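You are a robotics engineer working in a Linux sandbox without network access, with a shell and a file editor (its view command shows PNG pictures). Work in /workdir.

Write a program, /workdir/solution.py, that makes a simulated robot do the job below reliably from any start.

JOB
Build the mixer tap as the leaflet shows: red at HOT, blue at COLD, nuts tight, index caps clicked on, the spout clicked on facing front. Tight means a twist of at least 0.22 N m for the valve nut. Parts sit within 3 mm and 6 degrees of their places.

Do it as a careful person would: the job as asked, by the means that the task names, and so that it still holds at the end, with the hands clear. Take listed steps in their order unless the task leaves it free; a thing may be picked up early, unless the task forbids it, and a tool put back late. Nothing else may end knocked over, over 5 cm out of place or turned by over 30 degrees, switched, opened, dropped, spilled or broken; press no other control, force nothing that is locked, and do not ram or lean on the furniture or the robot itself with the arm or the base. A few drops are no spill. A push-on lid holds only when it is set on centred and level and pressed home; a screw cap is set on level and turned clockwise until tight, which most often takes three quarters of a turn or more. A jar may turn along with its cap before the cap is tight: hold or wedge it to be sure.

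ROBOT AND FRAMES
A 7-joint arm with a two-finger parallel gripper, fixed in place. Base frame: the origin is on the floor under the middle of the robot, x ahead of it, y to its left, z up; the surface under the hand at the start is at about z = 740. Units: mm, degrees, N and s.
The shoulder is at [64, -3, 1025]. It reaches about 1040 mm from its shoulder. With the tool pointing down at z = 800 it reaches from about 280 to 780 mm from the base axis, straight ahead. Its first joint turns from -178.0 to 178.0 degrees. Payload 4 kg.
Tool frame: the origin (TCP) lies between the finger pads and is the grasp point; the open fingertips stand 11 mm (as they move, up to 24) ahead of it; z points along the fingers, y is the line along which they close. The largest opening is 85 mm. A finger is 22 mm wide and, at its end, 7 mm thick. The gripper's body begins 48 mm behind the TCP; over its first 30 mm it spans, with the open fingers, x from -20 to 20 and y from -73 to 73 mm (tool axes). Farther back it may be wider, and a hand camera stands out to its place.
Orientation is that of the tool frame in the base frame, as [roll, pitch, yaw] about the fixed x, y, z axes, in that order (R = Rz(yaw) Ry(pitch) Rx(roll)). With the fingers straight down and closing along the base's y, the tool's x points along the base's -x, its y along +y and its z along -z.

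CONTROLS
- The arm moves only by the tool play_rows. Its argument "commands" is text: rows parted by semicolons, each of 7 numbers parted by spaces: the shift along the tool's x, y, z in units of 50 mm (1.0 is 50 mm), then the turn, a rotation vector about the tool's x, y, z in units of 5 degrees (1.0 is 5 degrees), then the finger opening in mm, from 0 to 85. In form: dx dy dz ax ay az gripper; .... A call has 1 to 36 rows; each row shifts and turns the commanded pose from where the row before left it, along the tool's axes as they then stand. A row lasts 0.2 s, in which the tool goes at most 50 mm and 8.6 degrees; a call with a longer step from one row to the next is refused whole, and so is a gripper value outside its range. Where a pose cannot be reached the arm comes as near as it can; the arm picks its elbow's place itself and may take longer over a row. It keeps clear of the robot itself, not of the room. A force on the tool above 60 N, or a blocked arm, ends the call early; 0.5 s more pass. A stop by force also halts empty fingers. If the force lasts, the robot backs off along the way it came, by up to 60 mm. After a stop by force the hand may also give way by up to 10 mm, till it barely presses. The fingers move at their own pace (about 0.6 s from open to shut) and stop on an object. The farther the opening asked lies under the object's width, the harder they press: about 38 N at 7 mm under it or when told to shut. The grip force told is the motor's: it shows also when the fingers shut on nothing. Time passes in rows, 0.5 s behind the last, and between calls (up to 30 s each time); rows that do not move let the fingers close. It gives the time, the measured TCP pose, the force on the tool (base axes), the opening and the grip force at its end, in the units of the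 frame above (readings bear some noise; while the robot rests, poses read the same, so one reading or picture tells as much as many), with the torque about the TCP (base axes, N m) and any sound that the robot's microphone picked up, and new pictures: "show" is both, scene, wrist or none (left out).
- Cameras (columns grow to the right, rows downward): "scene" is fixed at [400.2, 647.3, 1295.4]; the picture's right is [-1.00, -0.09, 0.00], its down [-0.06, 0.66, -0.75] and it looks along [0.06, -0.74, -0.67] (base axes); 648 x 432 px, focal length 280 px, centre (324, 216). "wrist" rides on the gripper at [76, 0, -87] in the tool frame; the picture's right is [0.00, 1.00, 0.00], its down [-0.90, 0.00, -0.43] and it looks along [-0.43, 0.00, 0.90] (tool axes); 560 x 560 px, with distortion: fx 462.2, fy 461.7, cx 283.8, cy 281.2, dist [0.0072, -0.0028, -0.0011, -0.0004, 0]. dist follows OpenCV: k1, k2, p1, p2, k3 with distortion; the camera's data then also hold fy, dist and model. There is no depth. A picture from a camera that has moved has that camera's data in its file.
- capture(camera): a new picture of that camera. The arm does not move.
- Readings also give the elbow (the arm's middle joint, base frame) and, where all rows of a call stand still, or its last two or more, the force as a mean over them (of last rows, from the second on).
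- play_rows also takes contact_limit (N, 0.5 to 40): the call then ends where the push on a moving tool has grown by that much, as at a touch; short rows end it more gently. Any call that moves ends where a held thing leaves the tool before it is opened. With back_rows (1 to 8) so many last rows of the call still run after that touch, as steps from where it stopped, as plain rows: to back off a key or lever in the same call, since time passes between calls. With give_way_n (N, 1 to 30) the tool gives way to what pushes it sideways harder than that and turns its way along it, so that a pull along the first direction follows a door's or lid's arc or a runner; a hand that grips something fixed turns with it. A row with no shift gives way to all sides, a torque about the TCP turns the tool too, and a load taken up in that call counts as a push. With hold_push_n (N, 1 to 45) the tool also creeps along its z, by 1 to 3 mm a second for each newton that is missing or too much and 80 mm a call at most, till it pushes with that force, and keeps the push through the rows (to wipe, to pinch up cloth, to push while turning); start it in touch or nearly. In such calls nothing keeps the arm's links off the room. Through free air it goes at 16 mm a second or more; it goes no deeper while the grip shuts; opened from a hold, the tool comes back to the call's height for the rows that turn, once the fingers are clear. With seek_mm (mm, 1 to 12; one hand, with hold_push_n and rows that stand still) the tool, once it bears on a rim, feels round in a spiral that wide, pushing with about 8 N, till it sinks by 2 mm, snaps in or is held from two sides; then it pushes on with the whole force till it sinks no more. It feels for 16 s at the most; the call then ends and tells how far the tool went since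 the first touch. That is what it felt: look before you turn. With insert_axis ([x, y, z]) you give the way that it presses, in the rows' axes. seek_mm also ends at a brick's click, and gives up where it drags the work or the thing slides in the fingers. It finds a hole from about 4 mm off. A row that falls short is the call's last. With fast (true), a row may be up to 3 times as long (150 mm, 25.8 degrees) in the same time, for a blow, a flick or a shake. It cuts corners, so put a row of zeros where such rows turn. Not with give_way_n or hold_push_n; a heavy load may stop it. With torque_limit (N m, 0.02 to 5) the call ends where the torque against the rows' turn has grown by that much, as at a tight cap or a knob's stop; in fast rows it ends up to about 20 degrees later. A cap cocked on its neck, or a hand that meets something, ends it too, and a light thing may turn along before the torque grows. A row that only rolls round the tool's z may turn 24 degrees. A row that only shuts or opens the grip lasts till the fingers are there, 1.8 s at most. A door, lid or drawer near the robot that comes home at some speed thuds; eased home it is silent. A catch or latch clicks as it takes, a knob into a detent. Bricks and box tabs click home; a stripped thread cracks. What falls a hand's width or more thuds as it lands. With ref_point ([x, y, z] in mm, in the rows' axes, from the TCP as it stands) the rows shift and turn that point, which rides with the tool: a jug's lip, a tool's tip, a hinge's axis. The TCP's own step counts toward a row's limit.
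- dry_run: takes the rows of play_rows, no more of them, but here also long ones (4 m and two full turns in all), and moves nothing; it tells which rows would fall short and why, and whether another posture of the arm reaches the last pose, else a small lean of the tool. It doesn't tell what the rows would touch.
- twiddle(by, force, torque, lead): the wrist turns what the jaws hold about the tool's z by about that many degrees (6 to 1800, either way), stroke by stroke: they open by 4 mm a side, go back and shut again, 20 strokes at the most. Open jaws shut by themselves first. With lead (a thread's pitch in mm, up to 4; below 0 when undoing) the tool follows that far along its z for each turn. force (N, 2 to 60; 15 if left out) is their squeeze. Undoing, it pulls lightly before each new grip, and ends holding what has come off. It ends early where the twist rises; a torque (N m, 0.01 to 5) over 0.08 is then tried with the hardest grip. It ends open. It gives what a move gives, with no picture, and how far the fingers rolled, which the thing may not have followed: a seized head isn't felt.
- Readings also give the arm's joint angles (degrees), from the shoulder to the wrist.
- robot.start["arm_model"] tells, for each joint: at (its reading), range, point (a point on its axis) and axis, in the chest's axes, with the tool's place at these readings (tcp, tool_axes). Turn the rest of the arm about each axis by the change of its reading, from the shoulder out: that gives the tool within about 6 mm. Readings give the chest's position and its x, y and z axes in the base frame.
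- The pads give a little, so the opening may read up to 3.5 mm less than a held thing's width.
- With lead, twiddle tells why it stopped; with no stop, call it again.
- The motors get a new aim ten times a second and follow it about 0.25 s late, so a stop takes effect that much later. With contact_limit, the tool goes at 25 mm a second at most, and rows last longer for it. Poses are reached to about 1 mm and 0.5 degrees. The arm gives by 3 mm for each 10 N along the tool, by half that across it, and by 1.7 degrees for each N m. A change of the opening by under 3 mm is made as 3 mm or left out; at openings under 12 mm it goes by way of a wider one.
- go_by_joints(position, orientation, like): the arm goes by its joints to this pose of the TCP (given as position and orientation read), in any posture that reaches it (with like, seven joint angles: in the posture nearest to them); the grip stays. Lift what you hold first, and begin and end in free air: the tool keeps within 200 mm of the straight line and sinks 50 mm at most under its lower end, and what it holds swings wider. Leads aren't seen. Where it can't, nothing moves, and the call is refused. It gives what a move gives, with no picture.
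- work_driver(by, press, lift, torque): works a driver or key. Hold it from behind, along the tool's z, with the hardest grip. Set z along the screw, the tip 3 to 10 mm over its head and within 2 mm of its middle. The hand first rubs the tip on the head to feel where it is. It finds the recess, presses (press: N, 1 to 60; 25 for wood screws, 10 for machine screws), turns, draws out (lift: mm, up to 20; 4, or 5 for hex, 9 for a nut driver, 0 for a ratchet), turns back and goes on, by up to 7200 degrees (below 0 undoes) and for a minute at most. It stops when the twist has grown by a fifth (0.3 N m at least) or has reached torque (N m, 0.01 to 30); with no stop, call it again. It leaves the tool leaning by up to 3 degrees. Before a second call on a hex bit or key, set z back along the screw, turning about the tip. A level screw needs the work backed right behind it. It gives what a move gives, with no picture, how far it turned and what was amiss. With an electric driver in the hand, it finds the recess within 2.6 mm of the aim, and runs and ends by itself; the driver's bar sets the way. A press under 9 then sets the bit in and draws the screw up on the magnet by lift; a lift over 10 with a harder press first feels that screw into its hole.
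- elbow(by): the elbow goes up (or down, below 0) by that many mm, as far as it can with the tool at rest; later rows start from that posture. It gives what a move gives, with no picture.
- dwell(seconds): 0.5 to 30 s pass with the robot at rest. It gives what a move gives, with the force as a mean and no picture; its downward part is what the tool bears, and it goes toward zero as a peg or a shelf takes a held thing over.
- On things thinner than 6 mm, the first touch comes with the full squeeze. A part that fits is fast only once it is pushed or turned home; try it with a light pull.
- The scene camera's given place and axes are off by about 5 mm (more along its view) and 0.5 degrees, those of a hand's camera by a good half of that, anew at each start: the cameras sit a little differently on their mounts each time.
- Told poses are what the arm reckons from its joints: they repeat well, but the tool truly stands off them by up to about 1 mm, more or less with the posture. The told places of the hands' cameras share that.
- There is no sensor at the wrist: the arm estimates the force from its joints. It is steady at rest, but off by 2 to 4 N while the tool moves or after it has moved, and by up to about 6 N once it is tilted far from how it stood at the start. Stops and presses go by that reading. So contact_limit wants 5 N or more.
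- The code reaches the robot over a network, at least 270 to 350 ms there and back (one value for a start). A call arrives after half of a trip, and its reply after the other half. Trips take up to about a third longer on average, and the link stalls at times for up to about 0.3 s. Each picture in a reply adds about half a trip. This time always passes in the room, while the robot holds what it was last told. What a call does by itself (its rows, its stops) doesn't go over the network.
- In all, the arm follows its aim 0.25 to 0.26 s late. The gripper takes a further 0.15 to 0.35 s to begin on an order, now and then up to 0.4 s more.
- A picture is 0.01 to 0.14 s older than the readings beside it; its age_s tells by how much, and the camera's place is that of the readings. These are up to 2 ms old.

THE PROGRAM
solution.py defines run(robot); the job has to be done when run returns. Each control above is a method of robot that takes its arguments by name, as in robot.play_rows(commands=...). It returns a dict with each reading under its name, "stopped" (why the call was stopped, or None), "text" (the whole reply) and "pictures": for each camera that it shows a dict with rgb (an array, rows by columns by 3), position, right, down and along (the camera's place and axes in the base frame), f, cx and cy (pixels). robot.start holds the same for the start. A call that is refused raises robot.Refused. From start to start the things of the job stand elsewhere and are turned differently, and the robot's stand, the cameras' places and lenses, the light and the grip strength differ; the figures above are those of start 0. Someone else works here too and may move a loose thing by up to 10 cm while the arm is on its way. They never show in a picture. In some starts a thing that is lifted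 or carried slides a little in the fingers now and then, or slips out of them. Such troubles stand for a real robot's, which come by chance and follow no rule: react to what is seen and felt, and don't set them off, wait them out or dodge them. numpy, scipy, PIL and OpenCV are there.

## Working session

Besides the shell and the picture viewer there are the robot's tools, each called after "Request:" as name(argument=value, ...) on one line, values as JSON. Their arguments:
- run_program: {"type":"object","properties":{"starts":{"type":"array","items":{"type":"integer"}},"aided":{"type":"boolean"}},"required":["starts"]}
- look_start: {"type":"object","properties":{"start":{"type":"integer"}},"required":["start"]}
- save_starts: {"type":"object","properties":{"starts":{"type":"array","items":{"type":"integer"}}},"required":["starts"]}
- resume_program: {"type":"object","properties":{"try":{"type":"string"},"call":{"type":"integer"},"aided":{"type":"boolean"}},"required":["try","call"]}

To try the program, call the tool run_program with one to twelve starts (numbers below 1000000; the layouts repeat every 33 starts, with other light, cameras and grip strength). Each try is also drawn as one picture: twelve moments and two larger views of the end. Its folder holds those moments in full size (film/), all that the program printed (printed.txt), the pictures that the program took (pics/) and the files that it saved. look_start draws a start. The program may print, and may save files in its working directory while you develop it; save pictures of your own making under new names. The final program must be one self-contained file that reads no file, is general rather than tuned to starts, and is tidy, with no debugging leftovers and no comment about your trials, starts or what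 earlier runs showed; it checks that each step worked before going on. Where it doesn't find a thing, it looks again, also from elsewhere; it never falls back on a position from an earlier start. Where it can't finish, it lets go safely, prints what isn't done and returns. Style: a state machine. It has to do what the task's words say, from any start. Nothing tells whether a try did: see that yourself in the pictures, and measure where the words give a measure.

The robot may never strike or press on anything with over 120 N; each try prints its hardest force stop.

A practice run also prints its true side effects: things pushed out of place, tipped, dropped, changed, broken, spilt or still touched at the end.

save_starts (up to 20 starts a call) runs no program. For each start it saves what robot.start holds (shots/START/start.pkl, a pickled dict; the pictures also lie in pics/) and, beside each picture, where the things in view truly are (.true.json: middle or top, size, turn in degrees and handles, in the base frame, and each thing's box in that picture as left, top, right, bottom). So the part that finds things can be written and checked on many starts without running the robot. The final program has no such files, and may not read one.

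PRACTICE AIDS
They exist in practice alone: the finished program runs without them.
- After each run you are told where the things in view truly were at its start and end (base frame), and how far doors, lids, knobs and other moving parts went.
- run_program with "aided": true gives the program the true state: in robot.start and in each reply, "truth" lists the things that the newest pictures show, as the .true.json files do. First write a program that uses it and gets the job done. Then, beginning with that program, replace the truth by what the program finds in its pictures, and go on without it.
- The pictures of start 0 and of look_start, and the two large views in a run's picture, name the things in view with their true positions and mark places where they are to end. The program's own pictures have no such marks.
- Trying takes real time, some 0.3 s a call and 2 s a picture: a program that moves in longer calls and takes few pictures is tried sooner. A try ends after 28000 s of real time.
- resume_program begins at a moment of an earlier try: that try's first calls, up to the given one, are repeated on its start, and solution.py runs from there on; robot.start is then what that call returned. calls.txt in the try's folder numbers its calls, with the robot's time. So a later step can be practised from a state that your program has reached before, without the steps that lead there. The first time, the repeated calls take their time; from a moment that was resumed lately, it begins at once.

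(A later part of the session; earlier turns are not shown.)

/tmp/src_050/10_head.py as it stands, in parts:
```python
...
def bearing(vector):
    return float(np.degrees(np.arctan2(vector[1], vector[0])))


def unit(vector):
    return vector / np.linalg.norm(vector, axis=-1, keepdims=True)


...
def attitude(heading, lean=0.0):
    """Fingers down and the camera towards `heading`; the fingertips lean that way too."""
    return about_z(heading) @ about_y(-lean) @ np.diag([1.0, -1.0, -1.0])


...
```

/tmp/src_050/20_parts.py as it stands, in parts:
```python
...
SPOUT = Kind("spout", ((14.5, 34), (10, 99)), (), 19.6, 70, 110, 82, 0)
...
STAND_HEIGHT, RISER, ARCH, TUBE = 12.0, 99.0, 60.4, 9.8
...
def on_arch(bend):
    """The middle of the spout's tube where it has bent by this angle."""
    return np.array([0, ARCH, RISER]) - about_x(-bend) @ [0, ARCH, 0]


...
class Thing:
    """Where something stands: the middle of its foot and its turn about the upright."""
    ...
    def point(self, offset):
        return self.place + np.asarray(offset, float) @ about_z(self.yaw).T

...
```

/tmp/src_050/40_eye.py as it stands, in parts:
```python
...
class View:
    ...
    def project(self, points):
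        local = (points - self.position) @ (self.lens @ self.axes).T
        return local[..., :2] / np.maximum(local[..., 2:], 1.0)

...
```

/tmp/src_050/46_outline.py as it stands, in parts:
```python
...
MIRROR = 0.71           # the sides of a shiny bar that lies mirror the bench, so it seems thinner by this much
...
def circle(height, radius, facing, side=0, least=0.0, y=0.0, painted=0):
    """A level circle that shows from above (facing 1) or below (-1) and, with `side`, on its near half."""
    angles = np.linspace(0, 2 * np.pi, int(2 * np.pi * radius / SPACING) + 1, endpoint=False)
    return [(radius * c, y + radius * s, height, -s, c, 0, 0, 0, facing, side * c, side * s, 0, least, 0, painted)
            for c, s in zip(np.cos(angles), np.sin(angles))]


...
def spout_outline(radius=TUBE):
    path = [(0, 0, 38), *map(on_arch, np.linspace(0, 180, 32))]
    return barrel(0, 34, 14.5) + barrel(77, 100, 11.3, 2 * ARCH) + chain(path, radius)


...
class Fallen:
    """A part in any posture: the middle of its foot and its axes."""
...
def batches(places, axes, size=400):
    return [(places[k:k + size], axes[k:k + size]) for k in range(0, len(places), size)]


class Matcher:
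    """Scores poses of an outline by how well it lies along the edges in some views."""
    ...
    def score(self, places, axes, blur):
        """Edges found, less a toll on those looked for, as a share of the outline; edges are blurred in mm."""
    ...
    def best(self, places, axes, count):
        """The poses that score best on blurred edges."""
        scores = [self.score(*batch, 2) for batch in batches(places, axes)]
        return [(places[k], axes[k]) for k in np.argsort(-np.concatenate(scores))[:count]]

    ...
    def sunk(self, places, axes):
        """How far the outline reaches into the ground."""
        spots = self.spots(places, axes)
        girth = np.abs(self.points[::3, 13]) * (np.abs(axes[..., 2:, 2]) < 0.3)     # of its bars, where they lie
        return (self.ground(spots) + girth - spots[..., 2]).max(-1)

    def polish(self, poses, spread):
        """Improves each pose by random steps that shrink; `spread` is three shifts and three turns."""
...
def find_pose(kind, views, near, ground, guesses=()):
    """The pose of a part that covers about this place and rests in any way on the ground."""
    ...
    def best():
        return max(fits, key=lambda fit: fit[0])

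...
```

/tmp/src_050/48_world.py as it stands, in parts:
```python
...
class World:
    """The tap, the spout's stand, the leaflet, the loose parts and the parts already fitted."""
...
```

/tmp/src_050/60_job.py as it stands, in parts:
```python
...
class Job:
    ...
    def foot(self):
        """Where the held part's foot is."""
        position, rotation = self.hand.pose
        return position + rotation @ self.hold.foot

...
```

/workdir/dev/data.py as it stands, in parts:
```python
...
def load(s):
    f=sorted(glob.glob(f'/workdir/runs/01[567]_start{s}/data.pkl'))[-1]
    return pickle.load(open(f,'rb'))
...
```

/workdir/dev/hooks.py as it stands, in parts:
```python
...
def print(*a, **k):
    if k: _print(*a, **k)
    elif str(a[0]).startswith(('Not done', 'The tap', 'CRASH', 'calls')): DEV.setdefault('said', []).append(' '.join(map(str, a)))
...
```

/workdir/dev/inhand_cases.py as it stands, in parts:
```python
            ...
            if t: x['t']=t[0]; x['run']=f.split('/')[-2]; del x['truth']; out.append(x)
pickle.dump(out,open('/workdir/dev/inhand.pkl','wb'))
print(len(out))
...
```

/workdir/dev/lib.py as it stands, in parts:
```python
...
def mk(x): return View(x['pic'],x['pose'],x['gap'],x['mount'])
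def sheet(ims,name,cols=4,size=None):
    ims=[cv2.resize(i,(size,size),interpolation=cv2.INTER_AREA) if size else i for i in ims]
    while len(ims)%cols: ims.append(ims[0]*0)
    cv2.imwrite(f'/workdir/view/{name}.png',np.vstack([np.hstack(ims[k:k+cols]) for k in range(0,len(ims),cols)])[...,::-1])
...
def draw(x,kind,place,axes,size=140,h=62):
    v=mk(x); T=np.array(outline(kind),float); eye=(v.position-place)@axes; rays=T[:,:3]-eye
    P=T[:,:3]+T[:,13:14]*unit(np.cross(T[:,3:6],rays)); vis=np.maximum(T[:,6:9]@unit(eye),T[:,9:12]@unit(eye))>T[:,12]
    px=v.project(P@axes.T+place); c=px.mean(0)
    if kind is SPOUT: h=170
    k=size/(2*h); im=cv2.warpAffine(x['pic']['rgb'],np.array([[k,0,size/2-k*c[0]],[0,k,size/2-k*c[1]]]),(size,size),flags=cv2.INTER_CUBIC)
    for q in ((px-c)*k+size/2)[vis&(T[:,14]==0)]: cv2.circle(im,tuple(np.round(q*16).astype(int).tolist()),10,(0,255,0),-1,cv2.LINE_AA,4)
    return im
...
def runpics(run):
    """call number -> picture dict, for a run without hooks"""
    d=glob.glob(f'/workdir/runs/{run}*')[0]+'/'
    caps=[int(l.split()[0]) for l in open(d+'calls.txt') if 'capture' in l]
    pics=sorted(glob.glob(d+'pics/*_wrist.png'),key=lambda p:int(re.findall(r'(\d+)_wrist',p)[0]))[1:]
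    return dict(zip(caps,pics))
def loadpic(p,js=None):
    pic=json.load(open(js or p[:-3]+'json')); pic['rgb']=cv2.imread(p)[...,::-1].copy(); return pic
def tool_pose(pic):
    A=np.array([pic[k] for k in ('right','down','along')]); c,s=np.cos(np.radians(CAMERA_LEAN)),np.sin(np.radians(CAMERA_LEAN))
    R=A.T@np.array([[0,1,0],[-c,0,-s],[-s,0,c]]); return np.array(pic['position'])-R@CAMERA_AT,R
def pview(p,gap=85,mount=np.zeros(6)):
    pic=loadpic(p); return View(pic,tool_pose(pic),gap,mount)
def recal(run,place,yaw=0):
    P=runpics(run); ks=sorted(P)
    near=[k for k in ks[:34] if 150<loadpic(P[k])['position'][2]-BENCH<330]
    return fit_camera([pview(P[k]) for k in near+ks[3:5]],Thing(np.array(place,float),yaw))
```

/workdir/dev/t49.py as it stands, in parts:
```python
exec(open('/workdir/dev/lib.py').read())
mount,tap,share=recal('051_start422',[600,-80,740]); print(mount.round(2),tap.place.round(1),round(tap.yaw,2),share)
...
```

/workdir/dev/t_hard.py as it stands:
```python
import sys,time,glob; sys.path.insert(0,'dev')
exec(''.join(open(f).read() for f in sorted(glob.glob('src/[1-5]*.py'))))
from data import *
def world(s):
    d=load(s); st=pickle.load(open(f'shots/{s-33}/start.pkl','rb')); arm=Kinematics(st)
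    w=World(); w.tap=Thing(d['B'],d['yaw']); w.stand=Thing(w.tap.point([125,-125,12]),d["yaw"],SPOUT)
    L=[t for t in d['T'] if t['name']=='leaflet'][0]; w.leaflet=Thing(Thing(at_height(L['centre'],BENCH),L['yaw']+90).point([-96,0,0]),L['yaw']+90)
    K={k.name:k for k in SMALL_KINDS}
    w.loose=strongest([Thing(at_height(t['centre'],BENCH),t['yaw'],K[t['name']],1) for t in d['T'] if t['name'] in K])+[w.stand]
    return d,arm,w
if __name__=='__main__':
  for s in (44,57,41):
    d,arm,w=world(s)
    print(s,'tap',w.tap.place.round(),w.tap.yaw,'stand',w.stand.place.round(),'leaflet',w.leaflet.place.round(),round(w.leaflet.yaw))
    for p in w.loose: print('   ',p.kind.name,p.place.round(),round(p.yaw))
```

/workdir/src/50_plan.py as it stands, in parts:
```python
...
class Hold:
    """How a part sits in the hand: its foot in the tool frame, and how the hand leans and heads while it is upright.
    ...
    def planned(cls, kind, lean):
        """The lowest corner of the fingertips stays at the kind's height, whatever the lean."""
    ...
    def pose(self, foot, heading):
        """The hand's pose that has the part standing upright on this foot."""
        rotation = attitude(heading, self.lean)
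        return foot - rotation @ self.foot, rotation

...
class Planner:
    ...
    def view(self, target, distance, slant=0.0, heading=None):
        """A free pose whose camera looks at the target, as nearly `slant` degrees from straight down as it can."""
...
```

```bash
cd /workdir && cat > solution.py <<'E'
def run(robot):
    for rows in ("0 0 1 0 0 0 85; 0 1 0 0 0 2 85", "0 0 1 0 0 0 85; -30 0 0 0 0 0 85", ";".join(["0 0 0 0 0 6 85"] * 20), ";".join(["0 0 0 0 0 -6 85"] * 20)):
        r = robot.dry_run(commands=rows)
        print({k: (v if k != "pictures" else None) for k, v in r.items()})
E
```

```text
(no output)
```

Request:
run_program(starts=[0], aided=true)

```text
start 0: the program ran to its end; ended at 1 s after 4 calls; force stops 0; side effects: none; picture: runs/053_start0/film.png
truly, at the start (base frame, mm): red valve middle [458.0, 119.0, 771.0], turned -128.0 degrees; valve shroud middle [424.0, 226.0, 753.0], turned 11.0 degrees; cross handle middle [429.0, 372.0, 750.0], turned 91.0 degrees; blue valve middle [471.0, -58.0, 771.0], turned -66.0 degrees; valve shroud middle [702.0, -152.0, 753.0], turned 119.0 degrees; cross handle middle [531.0, -302.0, 750.0], turned -68.0 degrees; bearing ring middle [502.0, 372.0, 744.0], turned 25.0 degrees; spout collar middle [677.0, -292.0, 747.0], turned 158.0 degrees; valve nut middle [706.0, 217.0, 748.0], turned -81.0 degrees; red index cap middle [592.0, 324.0, 747.0], turned 133.0 degrees; valve nut middle [625.0, -183.0, 748.0], turned -113.0 degrees; blue index cap middle [534.0, -125.0, 747.0], turned -47.0 degrees; swan neck spout middle [725.0, 4.0, 838.0], turned -180.0 degrees
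truly, at the end (base frame, mm): red valve middle [458.0, 119.0, 771.0], turned -128.0 degrees; valve shroud middle [424.0, 226.0, 753.0], turned 11.0 degrees; cross handle middle [429.0, 372.0, 750.0], turned 91.0 degrees; blue valve middle [471.0, -58.0, 771.0], turned -66.0 degrees; valve shroud middle [702.0, -152.0, 753.0], turned 119.0 degrees; cross handle middle [531.0, -302.0, 750.0], turned -68.0 degrees; bearing ring middle [502.0, 372.0, 744.0], turned 25.0 degrees; spout collar middle [677.0, -292.0, 747.0], turned 158.0 degrees; valve nut middle [706.0, 217.0, 748.0], turned -81.0 degrees; red index cap middle [592.0, 324.0, 747.0], turned 133.0 degrees; valve nut middle [625.0, -183.0, 748.0], turned -113.0 degrees; blue index cap middle [534.0, -125.0, 747.0], turned -47.0 degrees; swan neck spout middle [725.0, 4.0, 838.0], turned -180.0 degrees
t_top_z': [740.0, 754.0]}, {'name': 'swan neck spout', 'centre': [725.0, 4.0, 838.0], 'size': [29.0, 147.0, 172.0], 'yaw': -180.0, 'tilt': 0, 'foot_top_z': [752.0, 924.0]}], 'pictures': None}
{'stopped': None, 'text': 'would fall short: row 4, 5, 6, 7, 8, 9, 10, 16, 17, 18, 19, 20 (row 4: joint 6, 7 at its end (1 is at the shoulder); short by 2.0 mm and 9.0 degrees; another posture of the arm reaches the last pose)', 'would fall short': 'row 4, 5, 6, 7, 8, 9, 10, 16, 17, 18, 19, 20 (row 4: joint 6, 7 at its end (1 is at the shoulder); short by 2.0 mm and 9.0 degrees; another posture of the arm reaches the last pose)', 'truth': [{'name': 'red valve', 'centre': [458.0, 119.0, 771.0], 'size': [22.0, 22.0, 62.0], 'yaw': -128.0, 'tilt': 0, 'foot_top_z': [740.0, 802.0]}, {'name': 'valve shroud', 'centre': [424.0, 226.0, 753.0], 'size': [50.0, 50.0, 26.0], 'yaw': 11.0, 'tilt': 0, 'foot_top_z': [740.0, 766.0]}, {'name':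 'cross handle', 'centre': [429.0, 372.0, 750.0], 'size': [58.0, 58.0, 21.0], 'yaw': 91.0, 'tilt': 0, 'foot_top_z': [740.0, 761.0]}, {'name': 'blue valve', 'centre': [471.0, -58.0, 771.0], 'size': [22.0, 22.0, 62.0], 'yaw': -66.0, 'tilt': 0, 'foot_top_z': [740.0, 802.0]}, {'name': 'valve shroud', 'centre': [702.0, -152.0, 753.0], 'size': [50.0, 50.0, 26.0], 'yaw': 119.0, 'tilt': 0, 'foot_top_z': [740.0, 766.0]}, {'name': 'cross handle', 'centre': [531.0, -302.0, 750.0], 'size': [58.0, 58.0, 21.0], 'yaw': -68.0, 'tilt': 0, 'foot_top_z': [740.0, 761.0]}, {'name': 'bearing ring', 'centre': [502.0, 372.0, 744.0], 'size': [35.0, 35.0, 9.0], 'yaw': 25.0, 'tilt': 0, 'foot_top_z': [740.0, 749.0]}, {'name': 'spout collar', 'centre': [677.0, -292.0, 747.0], 'size': [44.0, 44.0, 14.0], 'yaw': 158.0, 'tilt': 0, 'foot_top_z': [740.0, 754.0]}, {'name': 'valve nut', 'centre': [706.0, 217.0, 748.0], 'size': [41.0, 41.0, 16.0], 'yaw': -81.0, 'tilt': 0, 'foot_top_z': [740.0, 756.0]}, {'name': 'red index cap', 'centre': [592.0, 324.0, 747.0], 'size': [19.0, 19.0, 14.0], 'yaw': 133.0, 'tilt': 0, 'foot_top_z': [740.0, 754.0]}, {'name': 'valve nut', 'centre': [625.0, -183.0, 748.0], 'size': [41.0, 41.0, 16.0], 'yaw': -113.0, 'tilt': 0, 'foot_top_z': [740.0, 756.0]}, {'name': 'blue index cap', 'centre': [534.0, -125.0, 747.0], 'size': [19.0, 19.0, 14.0], 'yaw': -47.0, 'tilt': 0, 'foot_top_z': [740.0, 754.0]}, {'name': 'swan neck spout', 'centre': [725.0, 4.0, 838.0], 'size': [29.0, 147.0, 172.0], 'yaw': -180.0, 'tilt': 0, 'foot_top_z': [752.0, 924.0]}], 'pictures': None}
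```

```bash
cd /workdir && cp /tmp/final_051.py solution.py
```

```text
(no output)
```

```bash
cd /workdir && sed "s/'truth'.*//" runs/053_start0/printed.txt | cut -c1-400
```

```text
{'stopped': None, 'text': 'every row is in reach', 'every row is in reach': '', 
{'stopped': None, 'text': 'would fall short: row 2 (row 2: joint 4 at its end (1 is at the shoulder); short by 1163.0 mm and 0.0 degrees; no clear posture reaches the last pose from here)', 'would fall short': 'row 2 (row 2: joint 4 at its end (1 is at the shoulder); short by 1163.0 mm and 0.0 degrees; no clear posture reaches the last pose from here)', 
{'stopped': None, 'text': "would fall short: row 11, 12, 13, 14, 15, 16, 17 (row 11: the arm would meet the robot's body; short by 0.0 mm and 7.0 degrees; another posture of the arm reaches the last pose)", 'would fall short': "row 11, 12, 13, 14, 15, 16, 17 (row 11: the arm would meet the robot's body; short by 0.0 mm and 7.0 degrees; another posture of the arm reaches the last pose)", 
{'stopped': None, 'text': 'would fall short: row 4, 5, 6, 7, 8, 9, 10, 16, 17, 18, 19, 20 (row 4: joint 6, 7 at its end (1 is at the shoulder); short by 2.0 mm and 9.0 degrees; another posture of the arm reaches the last pose)', 'would fall short': 'row 4, 5, 6, 7, 8, 9, 10, 16, 17, 18, 19, 20 (row 4: joint 6, 7 at its end (1 is at the shoulder); short by 2.0 mm and 9.0 degrees; another posture of
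```

```bash
cd /workdir && export OMP_NUM_THREADS=1 OPENBLAS_NUM_THREADS=1 && cat > dev/t50.py <<'E'
exec(open('/workdir/dev/lib.py').read())
C=[x for x in pickle.load(open('/workdir/dev/inhand.pkl','rb')) if x['state']=='fit' or x['hold'][0]==40]
for x in C: x['pic']['rgb']=cv2.imdecode(x['pic']['rgb'],1)
pic=loadpic('/workdir/runs/052_start418/probe_wrist.png',sorted(glob.glob('/workdir/runs/052_start418/pics/*wrist.json'))[-1])
m,_,_=recal('051_start418',[600,20,740])
C.append(dict(pic=pic,pose=tool_pose(pic),gap=19.6,mount=m,hold=(40,Hold.planned(SPOUT,40).foot),t={'centre':[541,30,936],'yaw':-95,'tilt':10},run='052_start418',state='fit'))
def expected(x):
    p,R=x['pose']; lean,foot=x['hold']
    c=[(p+R@foot,R@attitude(spin,lean).T,spin) for spin in (0,180)]
    return min(c,key=lambda c:np.linalg.norm(c[0]+c[1]@[0,59,86]-x['t']['centre']))
if __name__=='__main__':
    ims=[]
    for x in [C[-1]]+[next(x for x in C if x['hold'][0]==l and x['state']=='fit') for l in (40,-72,84,-66,69,96,-81)]:
        f,A,spin=expected(x); v=mk(x); T=np.array(spout_outline(),float); eye=(v.position-f)@A
        P=T[:,:3]+T[:,13:14]*unit(np.cross(T[:,3:6],T[:,:3]-eye)); vis=np.maximum(T[:,6:9]@unit(eye),T[:,9:12]@unit(eye))>T[:,12]
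        im=(x['pic']['rgb']*(0.55+0.45*v.clear[...,None])).astype(np.uint8)
        for q in v.project(P@A.T+f)[vis]: cv2.circle(im,tuple(np.clip(q,-999,999).round().astype(int).tolist()),3,(0,255,0),-1)
        cv2.putText(im,f"{x['run'][4:]} {x['hold'][0]} t{x['t']['tilt']}",(5,25),0,0.9,(255,0,0),2); ims.append(im)
    sheet(ims,'inhand',4,380)
E
python dev/t50.py && ls -la view/inhand.png
```

```text
-rw-r--r-- 1 agent agent 1643469 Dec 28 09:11 view/inhand.png
```

View /workdir/view/inhand.png

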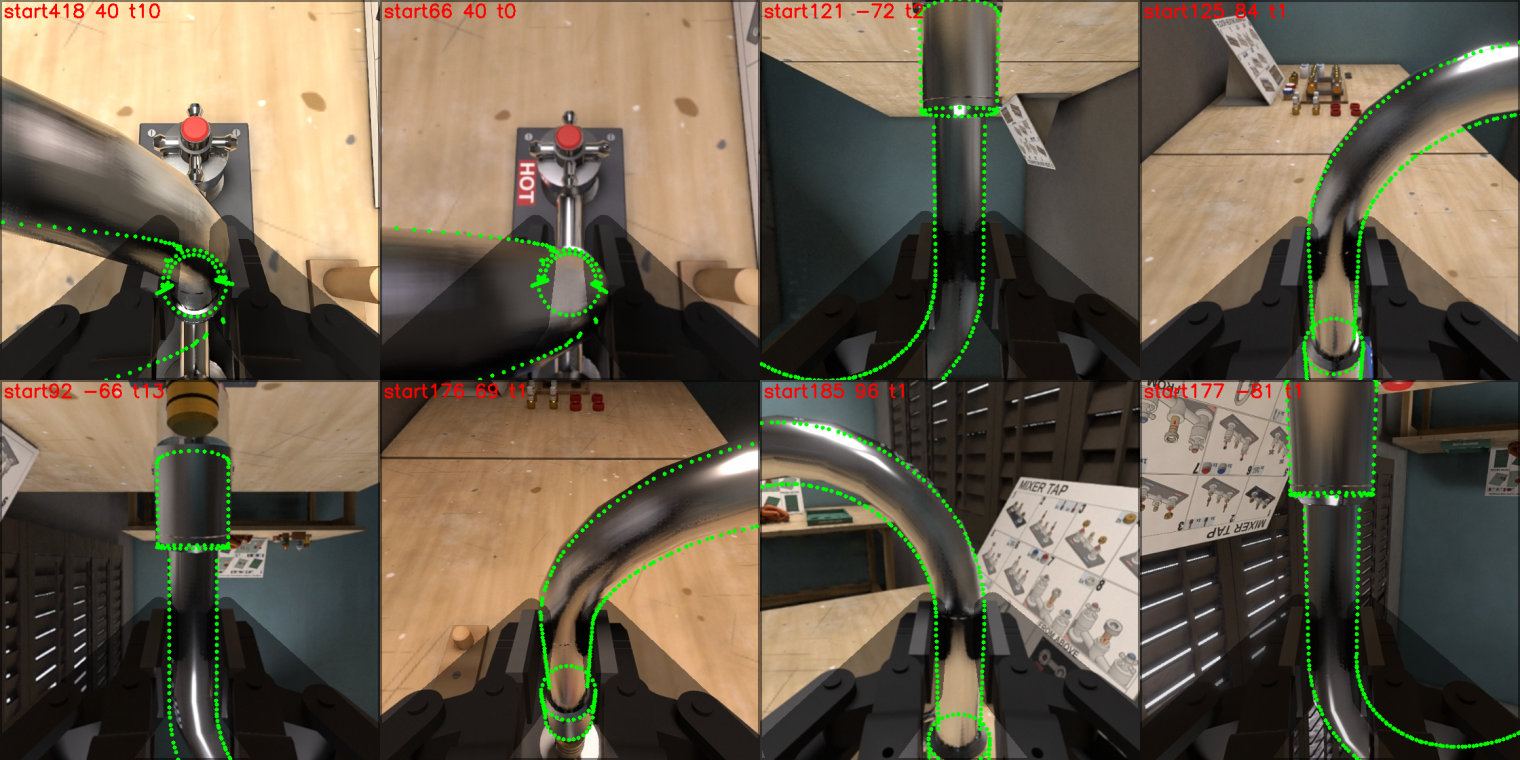

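```bash
cd /workdir && export OMP_NUM_THREADS=1 OPENBLAS_NUM_THREADS=1 && cat > dev/t51.py <<'E'
__name__='x'; exec(open('/workdir/dev/t50.py').read())
def measure(view,pose,foot,axes):
    view.clear[3:-3,3:-3]=1
    matcher=Matcher(spout_outline(),[view]); best=np.zeros(2)
    for blur,pivots,slides in ((6,np.arange(-20,25,0.5),np.arange(-6,21,2)),(1.5,np.arange(-1,1.1,0.2),np.arange(-2,2.1,1))):
        steps=best+np.array(list(itertools.product(pivots,slides)))
        turns=Rotation.from_rotvec(np.outer(-steps[:,0],pose[1][:,1]),degrees=True).as_matrix()
        places=pose[0]+np.einsum('mij,mj->mi',turns,foot-pose[0]-np.outer(steps[:,1],axes[:,2]))
        sc=matcher.score(places,turns@axes,blur)
        k=sc.argmax(); best=steps[k]
    return best,places[k],turns[k]@axes,sc[k]
for x in C:
    if x['hold'][0]<0: continue
    f,A,spin=expected(x); t0=time.time(); b,p,a,s=measure(mk(x),x['pose'],f,A)
    e0=f+A@[0,59,86]-x['t']['centre']; e=p+a@[0,59,86]-x['t']['centre']
    x['r']=b,s,e0,e
    if x['state']=='fit' or abs(b[0])>1 or abs(b[1])>2: print(x['run'][4:],x['state'],x['hold'][0],'tilt',x['t']['tilt'],'| fit',b.round(1),'S%.3f'%s,'e0',e0.round(1),'e',e.round(1))
print(time.time()-t0)
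E
python dev/t51.py
```

```text
start66 carry 40 tilt 0 | fit [ 1.2 22. ] S0.080 e0 [ 1.7  0.7 -0.2] e [  1.6   0.6 -22.2]
start66 fit 40 tilt 0 | fit [ 0.2 17. ] S0.062 e0 [ 0.3  0.9 -0.5] e [  0.3   0.9 -17.5]
start67 carry 40 tilt 0 | fit [-3.8 22. ] S0.042 e0 [ 3.6 -0.4 -0.4] e [  3.9  -0.5 -22.4]
start67 fit 40 tilt 0 | fit [-3.5 20. ] S0.008 e0 [-0.3  4.4  0.1] e [ -0.4   4.6 -19.8]
start68 carry 40 tilt 0 | fit [ 0.4 21. ] S0.052 e0 [-0.5 -0.4 -0.3] e [ -0.6  -0.4 -21.3]
start68 fit 40 tilt 0 | fit [ 0.7 16. ] S0.037 e0 [ 0.  -1.2  0.1] e [  0.1  -1.2 -15.9]
start69 carry 40 tilt 0 | fit [ 1. 19.] S0.044 e0 [ 0.5  0.8 -0.2] e [  0.4   0.8 -19.2]
start69 fit 40 tilt 0 | fit [-0.6 19. ] S0.050 e0 [0.1 0.8 0.4] e [  0.1   0.9 -18.6]
start71 carry 40 tilt 0 | fit [-2.8 22. ] S0.079 e0 [ 3.4 -0.1 -0.3] e [  3.6  -0.1 -22.3]
start71 fit 40 tilt 0 | fit [-2.3 22. ] S0.052 e0 [-0.1  2.8 -0.1] e [ -0.1   3.  -22. ]
start72 carry 40 tilt 0 | fit [ 2.6 22. ] S0.041 e0 [ 0.4  0.8 -0.2] e [  0.4   1.  -22.2]
start72 fit 40 tilt 0 | fit [ 2.2 19. ] S0.045 e0 [-0.9  0.6 -0.4] e [ -1.1   0.6 -19.4]
start74 carry 40 tilt 1 | fit [13.9 20. ] S0.060 e0 [ 4.2 -0.2  0.4] e [  3.2  -0.3 -19.3]
start74 fit 40 tilt 1 | fit [10.4  4. ] S0.007 e0 [0.3 4.  0.8] e [ 0.3  6.1 -3.3]
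start75 carry 40 tilt 0 | fit [11.9  1. ] S0.026 e0 [ 2.7  1.1 -0.8] e [ 5.7  1.2 -2. ]
start75 fit 40 tilt 1 | fit [-4.1 19. ] S0.004 e0 [-0.3  3.5  0.3] e [ -0.2   3.7 -18.7]
start77 carry 40 tilt 1 | fit [-6. 22.] S0.080 e0 [6.5 0.3 0.1] e [  7.2   0.3 -21.9]
start77 fit 40 tilt 1 | fit [-7. 22.] S0.010 e0 [-0.1  5.9  0.4] e [ -0.1   6.7 -21.6]
start79 carry 40 tilt 0 | fit [-2.1 18. ] S0.045 e0 [ 3.4  0.4 -0.6] e [  3.4   0.3 -18.7]
start79 fit 40 tilt 0 | fit [-3.3 20. ] S0.029 e0 [ 0.1  3.5 -0.4] e [  0.1   3.8 -20.4]
start80 carry 40 tilt 0 | fit [-0. 19.] S0.056 e0 [1.  0.1 0. ] e [  1.    0.1 -19. ]
start80 fit 40 tilt 1 | fit [-1.6 21. ] S0.056 e0 [ 0.3  0.6 -0.2] e [  0.3   0.7 -21.2]
start90 carry 40 tilt 0 | fit [ 0.2 20. ] S0.044 e0 [ 0.8 -0.7  0.4] e [  0.8  -0.7 -19.6]
start92 carry 40 tilt 0 | fit [ 1.5 20. ] S0.075 e0 [0.3 0.5 0.2] e [  0.2   0.4 -19.8]
start93 carry 40 tilt 0 | fit [ 2.3 22. ] S0.054 e0 [ 0.9 -0.1  0.2] e [  0.7  -0.1 -21.8]
start94 carry 40 tilt 0 | fit [ 3.1 18. ] S0.030 e0 [ 0.4 -0.1  0.1] e [  0.3  -0.1 -17.9]
start96 carry 40 tilt 0 | fit [ 3. 19.] S0.044 e0 [ 0.5 -0.  -0. ] e [  0.4  -0.1 -19.1]
start97 carry 40 tilt 0 | fit [ 3. 22.] S0.055 e0 [-0.1  0.6 -0.8] e [ -0.4   0.6 -22.8]
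start117 carry 40 tilt 0 | fit [ 2.4 22. ] S0.061 e0 [-0.9 -0.7 -0.3] e [ -1.1  -0.7 -22.3]
start111 carry 40 tilt 0 | fit [ 2.5 20. ] S0.055 e0 [-0.6 -0.4  0.5] e [ -0.8  -0.4 -19.5]
start111 fit 40 tilt 0 | fit [ 3.5 19. ] S0.051 e0 [ 0.2 -0.8  0.8] e [  0.2  -1.  -18.2]
start112 carry 40 tilt 0 | fit [ 2. 19.] S0.059 e0 [1.1 0.9 0.4] e [  1.    0.9 -18.6]
start112 fit 40 tilt 0 | fit [ 1.8 20. ] S0.075 e0 [-0.1  1.2  0.5] e [ -0.1   1.1 -19.5]
start113 carry 40 tilt 0 | fit [ 2.9 22. ] S0.051 e0 [-0.3  0.2 -0.1] e [ -0.7   0.2 -22.1]
start113 fit 40 tilt 0 | fit [ 0.4 18. ] S0.017 e0 [-0.  -0.4  0.9] e [  0.   -0.4 -17.1]
start114 carry 40 tilt 0 | fit [ 2. 22.] S0.053 e0 [-0.3  0.1 -0.1] e [ -0.6   0.1 -22.1]
start114 fit 40 tilt 3 | fit [ 3.5 20. ] S0.041 e0 [-0.1 -1.   4.2] e [ -0.1  -1.3 -15.9]
start152 carry 40 tilt 0 | fit [-0.6 21. ] S0.063 e0 [-0.4  0.3  0.4] e [ -0.3   0.3 -20.6]
start152 fit 40 tilt 0 | fit [-1.3 22. ] S0.046 e0 [ 0.1 -0.6  0.8] e [  0.1  -0.5 -21.2]
start153 carry 40 tilt 0 | fit [ 2.3 22. ] S0.074 e0 [ 0.2  0.4 -0.4] e [  0.    0.4 -22.4]
start153 fit 40 tilt 0 | fit [ 0.3 19. ] S0.046 e0 [-0.2 -0.5  0.4] e [ -0.2  -0.6 -18.6]
start154 carry 40 tilt 0 | fit [ 3.4 22. ] S0.046 e0 [-0.5  0.2 -0.2] e [ -0.9   0.2 -22.1]
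start154 fit 40 tilt 0 | fit [ 3. 20.] S0.027 e0 [-0.  -0.6  0.3] e [ -0.1  -0.8 -19.7]
start155 carry 40 tilt 1 | fit [ 3. 22.] S0.057 e0 [ 0.7  0.7 -0.1] e [  0.4   0.6 -22.1]
start155 fit 40 tilt 1 | fit [ 1.8 22. ] S0.048 e0 [-0.4 -0.6  0.4] e [ -0.4  -0.8 -21.6]
start120 carry 40 tilt 0 | fit [ 3. 22.] S0.076 e0 [ 0.1  0.4 -0.6] e [ -0.2   0.4 -22.6]
start120 fit 87 tilt 1 | fit [18.4 -7. ] S0.189 e0 [-0.6  1.3 -0.5] e [-0.6  1.1  0.6]
start121 carry 40 tilt 0 | fit [ 3.2 22. ] S0.088 e0 [ 0.3 -0.5 -0.8] e [ -0.1  -0.5 -22.8]
start123 carry 40 tilt 0 | fit [ 1.1 20. ] S0.083 e0 [ 0.4 -0.7 -0.2] e [  0.3  -0.7 -20.1]
start124 carry 40 tilt 0 | fit [ 2.7 18. ] S0.036 e0 [-0.4 -0.  -0.7] e [ -0.5  -0.1 -18.8]
start125 carry 40 tilt 0 | fit [ 1.8 22. ] S0.043 e0 [-1.1 -0.6  0.3] e [ -1.3  -0.7 -21.7]
start125 fit 84 tilt 1 | fit [25.5 -5. ] S0.202 e0 [-0.3  1.2  0.2] e [-0.3  2.9 -1.2]
start120 carry 40 tilt 0 | fit [ 3.5 22. ] S0.067 e0 [0.  0.2 0.3] e [ -0.3   0.2 -21.7]
start122 carry 40 tilt 0 | fit [ 3.1 22. ] S0.047 e0 [0.3 0.3 0.3] e [ -0.    0.3 -21.7]
start127 carry 40 tilt 0 | fit [ 0.5 22. ] S0.070 e0 [ 1.6 -0.1  0.2] e [  1.6  -0.1 -21.8]
start129 carry 40 tilt 0 | fit [ 2.2 19. ] S0.060 e0 [-0.3 -0.6 -0.6] e [ -0.4  -0.6 -19.7]
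start126 carry 40 tilt 1 | fit [ 1. 22.] S0.069 e0 [ 1.1  0.2 -0.6] e [  0.9   0.1 -22.6]
start128 carry 40 tilt 0 | fit [ 1.2 22. ] S0.045 e0 [-1.6 -0.4 -0.6] e [ -1.7  -0.5 -22.6]
start129 carry 40 tilt 0 | fit [ 2.3 19. ] S0.069 e0 [ 0.2 -0.4  0.1] e [  0.1  -0.5 -19. ]
start129 fit 84 tilt 1 | fit [25.5 -5. ] S0.172 e0 [-0.6 -2.3 -0.3] e [-0.6 -4.1 -1.5]
start145 carry 40 tilt 0 | fit [ 2.4 19. ] S0.092 e0 [-0.4  1.4  0.3] e [ -0.5   1.3 -18.7]
start157 carry 40 tilt 0 | fit [ 2. 18.] S0.052 e0 [-1.2 -0.3 -0.1] e [ -1.3  -0.4 -18.1]
start132 carry 40 tilt 0 | fit [ 3.4 22. ] S0.085 e0 [ 0.6 -0.5 -0.5] e [  0.2  -0.5 -22.5]
start133 carry 40 tilt 0 | fit [ 2.4 22. ] S0.042 e0 [ 0.1  0.1 -0.1] e [ -0.1   0.1 -22.1]
start133 fit 87 tilt 0 | fit [16. -8.] S0.149 e0 [-0.4  1.4 -2.2] e [-0.4  1.5  0.7]
start138 carry 40 tilt 0 | fit [ 1.9 21. ] S0.048 e0 [ 2.8 -2.6  0.1] e [  2.8  -2.4 -20.9]
start143 carry 40 tilt 0 | fit [ 1.5 18. ] S0.065 e0 [-0.5 -1.  -0.1] e [ -0.5  -1.1 -18.1]
start130 carry 40 tilt 0 | fit [ 0.5 22. ] S0.053 e0 [ 0.6 -0.4 -0.2] e [  0.6  -0.4 -22.2]
start172 carry 40 tilt 0 | fit [ 2.6 22. ] S0.053 e0 [-0.7 -0.  -0.3] e [ -1.    0.  -22.3]
start173 carry 40 tilt 0 | fit [ 1.3 20. ] S0.081 e0 [-0.5  1.5 -0.7] e [ -0.7   1.5 -20.7]
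start173 fit 84 tilt 2 | fit [22.1 -5. ] S0.173 e0 [-0.   3.4 -1.8] e [-0.   4.7 -2.4]
start174 carry 40 tilt 0 | fit [ 2.8 18. ] S0.033 e0 [-1.6  0.4 -0.2] e [ -1.8   0.4 -18.2]
start175 carry 40 tilt 0 | fit [ 2.8 22. ] S0.097 e0 [-0.2 -0.  -0. ] e [ -0.5   0.  -22. ]
start175 fit 84 tilt 1 | fit [21.5 -8. ] S0.196 e0 [ 0.4 -1.7 -0.4] e [ 0.4 -1.8  1.7]
start176 carry 40 tilt 0 | fit [-1.5 18. ] S0.072 e0 [1.6 0.  0.1] e [  1.7  -0.  -17.9]
start176 fit 69 tilt 1 | fit [19.5  1. ] S0.139 e0 [-0.1 -0.7 -0.8] e [-0.1  4.1 -7.1]
start177 carry 40 tilt 0 | fit [ 1.1 22. ] S0.069 e0 [ 0.3 -0.1  0.1] e [  0.2  -0.1 -21.9]
start177 fit 84 tilt 1 | fit [24.8 -7. ] S0.171 e0 [-0.1 -1.  -0.4] e [-0.1 -1.6  0.1]
start178 carry 40 tilt 0 | fit [ 1. 18.] S0.097 e0 [ 0.8 -0.7  0.4] e [  0.8  -0.7 -17.6]
start179 carry 40 tilt 0 | fit [ 2.3 22. ] S0.071 e0 [ 0.9  0.8 -0.2] e [  0.6   0.9 -22.2]
start180 carry 40 tilt 1 | fit [ 0.5 22. ] S0.027 e0 [ 0.3  0.4 -0.7] e [  0.3   0.4 -22.7]
start181 carry 40 tilt 0 | fit [-0.1 18. ] S0.046 e0 [2.  0.6 0.2] e [  1.9   0.5 -17.8]
start181 fit 69 tilt 1 | fit [23.  0.] S0.161 e0 [ 0.5 -0.4 -1.4] e [ 0.5  4.9 -7.2]
start182 carry 40 tilt 0 | fit [ 1.8 22. ] S0.053 e0 [ 0.1 -0.5 -0.1] e [ -0.2  -0.5 -22.1]
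start183 carry 40 tilt 0 | fit [ 1.6 20. ] S0.042 e0 [-0.7  0.2  0.1] e [ -0.8   0.2 -19.9]
start183 fit 81 tilt 1 | fit [25. -2.] S0.167 e0 [0.  0.8 0.1] e [ 0.  -2.1 -4. ]
start177 carry 40 tilt 0 | fit [ 0.9 22. ] S0.070 e0 [1.  0.1 0.2] e [  0.9   0.1 -21.8]
start178 carry 40 tilt 0 | fit [ 1. 18.] S0.086 e0 [ 0.4  0.1 -0.2] e [  0.4   0.1 -18.2]
start185 carry 40 tilt 1 | fit [ 1. 22.] S0.055 e0 [ 2.  -0.2  0.8] e [  1.8  -0.2 -21.2]
start185 fit 96 tilt 1 | fit [11. -5.] S0.199 e0 [ 0.2 -0.4 -1.1] e [ 0.3 -0.2  1. ]
start197 carry 40 tilt 0 | fit [ 2.5 22. ] S0.086 e0 [-0.3  0.8 -0.5] e [ -0.4   1.  -22.5]
start211 carry 40 tilt 0 | fit [ 0.9 18. ] S0.067 e0 [-0.4  0.3  0. ] e [ -0.3   0.3 -18. ]
start218 carry 40 tilt 1 | fit [ 0.7 21. ] S0.060 e0 [ 0.4 -2.2  0.6] e [  0.3  -2.3 -20.4]
start218 fit 93 tilt 2 | fit [23. -6.] S0.199 e0 [ 2.7 -1.5  0.2] e [ 2.7 -1.6  0.3]
start301 carry 40 tilt 0 | fit [-1.8  8. ] S0.080 e0 [-0.   0.8 -0.5] e [-0.3  0.7 -8.5]
start302 carry 40 tilt 0 | fit [ 3.8 22. ] S0.060 e0 [-0.5  0.8 -0.2] e [ -0.8   0.8 -22.2]
start303 carry 40 tilt 0 | fit [ 2.5 19. ] S0.046 e0 [1.  0.2 0.3] e [  1.    0.4 -18.7]
start418 fit 40 tilt 10 | fit [24.9 18. ] S0.037 e0 [ -0.8 -11.5   5.4] e [ -0.7 -12.4 -12.4]
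0.09104418754577637
```

```bash
cd /workdir && export OMP_NUM_THREADS=1 OPENBLAS_NUM_THREADS=1 && cat > dev/t52.py <<'E'
exec(open('/workdir/dev/lib.py').read())
run='051_start418'; mount,tap,_=recal(run,[600,20,740]); P=runpics(run)
w=World(); w.tap=tap; w.stand=Thing(tap.point([125,-125,12]),0,SPOUT)
ks=[k for k in sorted(P) if 586<k<1400]; pics={k:loadpic(P[k]) for k in ks}
def mid(p): a=np.array(p['along']); o=np.array(p['position']); return o+a*(790-o[2])/a[2]
survey=[np.array(pics[k]['position']) for k in ks[:18]]
groups=[]; prev=None
for k in ks:
    if min(np.linalg.norm(s-pics[k]['position']) for s in survey)<8 or np.linalg.norm(np.array(pics[k]['position'])-pics[586+3]['position'])<1: prev=None; continue
    if prev is None or np.linalg.norm(mid(pics[k])-mid(pics[prev]))>40: groups.append([])
    groups[-1].append(k); prev=k
groups=[g for g in groups if len(g)>=2]
pickle.dump((groups,mount,tap.place,tap.yaw),open('/tmp/g418.pkl','wb'))
for g in groups[int(sys.argv[1])::2]:
    vs=[pview(P[k],85,mount) for k in g]; near=np.mean([mid(pics[k]) for k in g],0)
    f=find_pose(SPOUT,vs,near,w.ground)
    print(g,near.round(),'->',f.foot.round(),'tilt %.0f'%f.tilt,'yaw %.0f'%bearing(f.axes[:,1]),'S %.3f'%f.score,flush=True)
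E
python dev/t52.py 0 > /tmp/a.txt 2>&1 & python dev/t52.py 1 > /tmp/b.txt 2>&1; wait; sort -t[ -k2 -n /tmp/a.txt /tmp/b.txt
```

```text
[975, 977, 980, 982] [624.  28. 790.] -> [ 533. -100.  763.] tilt 65 yaw 12 S -0.126
[1028, 1030, 1032, 1035, 1037, 1039, 1041] [631.  19. 790.] -> [564. -75. 800.] tilt 66 yaw 15 S -0.075
[1087, 1089, 1091, 1094, 1096, 1099, 1101] [634.  19. 790.] -> [510. -29. 777.] tilt 51 yaw -1 S -0.061
[1165, 1167, 1169, 1172, 1174, 1177, 1179] [634.  18. 790.] -> [516. -29. 767.] tilt 47 yaw 3 S -0.054
[1225, 1227, 1229, 1232, 1234, 1236, 1238] [630.  21. 790.] -> [563. -75. 800.] tilt 66 yaw 15 S -0.077
[1241, 1244, 1247, 1249] [703.  12. 790.] -> [675. -48. 787.] tilt 74 yaw -171 S -0.074
[1295, 1297, 1299, 1302, 1304, 1306, 1308] [631.  21. 790.] -> [563. -72. 798.] tilt 60 yaw 19 S -0.079
[1311, 1314, 1317, 1319] [703.  12. 790.] -> [710.  39. 768.] tilt 52 yaw -144 S -0.062
[1382, 1384, 1387, 1389] [624.  27. 790.] -> [535. -67. 793.] tilt 100 yaw 0 S -0.107
```

```bash
cd /workdir && export OMP_NUM_THREADS=1 OPENBLAS_NUM_THREADS=1 && cat dev/t_sp.py | head -30; cat > dev/t53.py <<'E'
exec(open('/workdir/dev/lib.py').read())
groups,mount,place,yaw=pickle.load(open('/tmp/g418.pkl','rb')); tap=Thing(place,yaw); P=runpics('051_start418')
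w=World(); w.tap=tap; w.stand=Thing(tap.point([125,-125,12]),0,SPOUT)
vs=[pview(P[k],85,mount) for k in groups[-1]]
m=Matcher(spout_outline(),vs,'',w.ground); rnd=np.random.default_rng(int(sys.argv[1])); n=60000
axes=Rotation.random(n,random_state=int(sys.argv[1])).as_matrix(); near=np.array([610,65,830.])
places=near+rnd.normal(0,10,(n,3))-np.einsum('mij,mj->mi',axes,np.array([on_arch(b) for b in rnd.uniform(20,120,n)]))
places[:,2]+=np.concatenate([m.sunk(*b) for b in batches(places,axes)])
t0=time.time(); fits=m.polish(m.best(places,axes,24),np.repeat([3,3.6],3)); fits.sort(key=lambda f:-f[0]); print(time.time()-t0)
for s,(p,a) in fits[:4]: f=Fallen(SPOUT,p,a); print('%.3f'%s,p.round(),'tilt %.0f'%f.tilt,a[2].round(2),'yaw %.0f'%bearing(a[:,1]))
p,a=fits[0][1]; pickle.dump((p,a),open('/tmp/true418_%s.pkl'%sys.argv[1],'wb'))
for r in (TUBE,MIRROR*TUBE): print(r,Matcher(spout_outline(r),vs,'',w.ground).polish([(p,a)]*3,np.repeat([1,1.2],3))[0][0])
ims=[]
for k in groups[-1]:
    pic=loadpic(P[k]); ims.append(draw(dict(pic=pic,pose=tool_pose(pic),gap=85,mount=mount),SPOUT,p,a,380))
sheet(ims,'f418_'+sys.argv[1])
E
python dev/t53.py 0 > /tmp/a.txt 2>&1 & python dev/t53.py 1 > /tmp/b.txt 2>&1; wait; cat /tmp/a.txt /tmp/b.txt
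```

```text
exec(open('dev/t_hard.py').read().split("if __name__")[0])
for s in STARTS:
    d,arm,w=world(s); P=Planner(arm,w); sp=w.loose[-1]; w.loose=[sp]
    w.fitted=[w.seated(k,n) for k,n in STEPS[:-1]]
    g=P.grasp(sp,'middle'); print(s,g and (g.hold.lean,round(g.cost),g.slide, round(P.placing(g.hold,'middle').cost)),end='; ')
print()
for lean in (30,35,40,45,50,55):
    h=Hold.planned(SPOUT,lean); pose=h.pose(sp.place,sp.yaw); S=hand_spheres(open_for(SPOUT))
    print(lean,clearance(line(backed(pose,75),pose,10),S,sp.blocks(part_blocks(SPOUT)[3:])),clearance(line(backed(pose,75),pose,10),S,w.around(sp)))
11.546312093734741
0.044 [693.  78. 752.] tilt 38 [-0.41 -0.46  0.79] yaw -141
-0.037 [564. -57. 764.] tilt 50 [ 0.72 -0.23  0.65] yaw 22
-0.039 [690.  70. 753.] tilt 38 [-0.41 -0.46  0.79] yaw -134
-0.040 [560. -75. 772.] tilt 59 [ 0.72 -0.46  0.52] yaw 18
9.8 0.04589652
6.958 0.077736065
11.846355676651001
0.005 [ 620. -106.  878.] tilt 156 [-0.19  0.37 -0.91] yaw 95
-0.027 [693.  78. 746.] tilt 32 [-0.43 -0.3   0.85] yaw -137
-0.037 [686. -35. 759.] tilt 62 [-0.88  0.11  0.47] yaw -165
-0.041 [563. -77. 777.] tilt 60 [ 0.69 -0.52  0.51] yaw 20
9.8 0.011596382
6.958 -0.014699267
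```

```bash
cd /workdir && grep -l "spoutcases.pkl" dev/*.py; cat dev/spoutcases.py | head -30; f=$(grep -l "spoutcases.pkl" dev/t*.py | tail -1); echo $f; cat $f
```

```text
dev/spoutcases.py
import re,os
def spout_cases():
    f='/workdir/dev/spoutcases.pkl'
    if os.path.exists(f): return pickle.load(open(f,'rb'))
    out=[]
    for log in sorted(glob.glob('/workdir/runs/0[23]*/log.txt')):
        T=open(log).read()
        if 'EXAMINE spout middle' not in T: continue
        run=log.split('/')[-2]
        try: S=pickle.load(open(log.replace('log.txt','shots.pkl'),'rb'))
        except Exception: continue
        m=re.search(r'GRASP spout middle part (\[.*?\]) yaw (\S+)',T)
        L=T.split('\n'); seen=[]
        for i,l in enumerate(L):
            if l.startswith('EXAMINE spout middle'):
                sus=eval(L[i+1].split('suspects')[1]) if 'suspects' in L[i+1] else []
                ids=[]
                for k in L[i+2:]:
                    if k[:1].isupper() and not k.startswith('REF'): break
                    c=re.search(r'capture (\d+)',k)
                    if c: ids.append(int(c.group(1)))
                if not ids or not sus: continue
                t=[t for k in ids for t in (S[k]['truth'] or []) if 'swan' in t['name']]
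                if not t or any(np.linalg.norm(np.subtract(t[0]['centre'],c))<3 for c in seen) or apart(t[0]['centre'],sus[0][0])>120: continue
                seen.append(t[0]['centre'])
                out.append(dict(run=run,shots=[S[k] for k in ids],truth=t[0],near=np.array(sus[0][0]),stand=(eval(m.group(1)),float(m.group(2))),tap=S[ids[0]]['tap']))
    pickle.dump(out,open(f,'wb')); return out
def case_world(c):
    w=World(); w.tap=Thing(*c['tap']); w.stand=Thing(np.array(c['stand'][0]),c['stand'][1],SPOUT)
    w.fitted=[w.seated(k,st) for k,st in STEPS[:12]]
```

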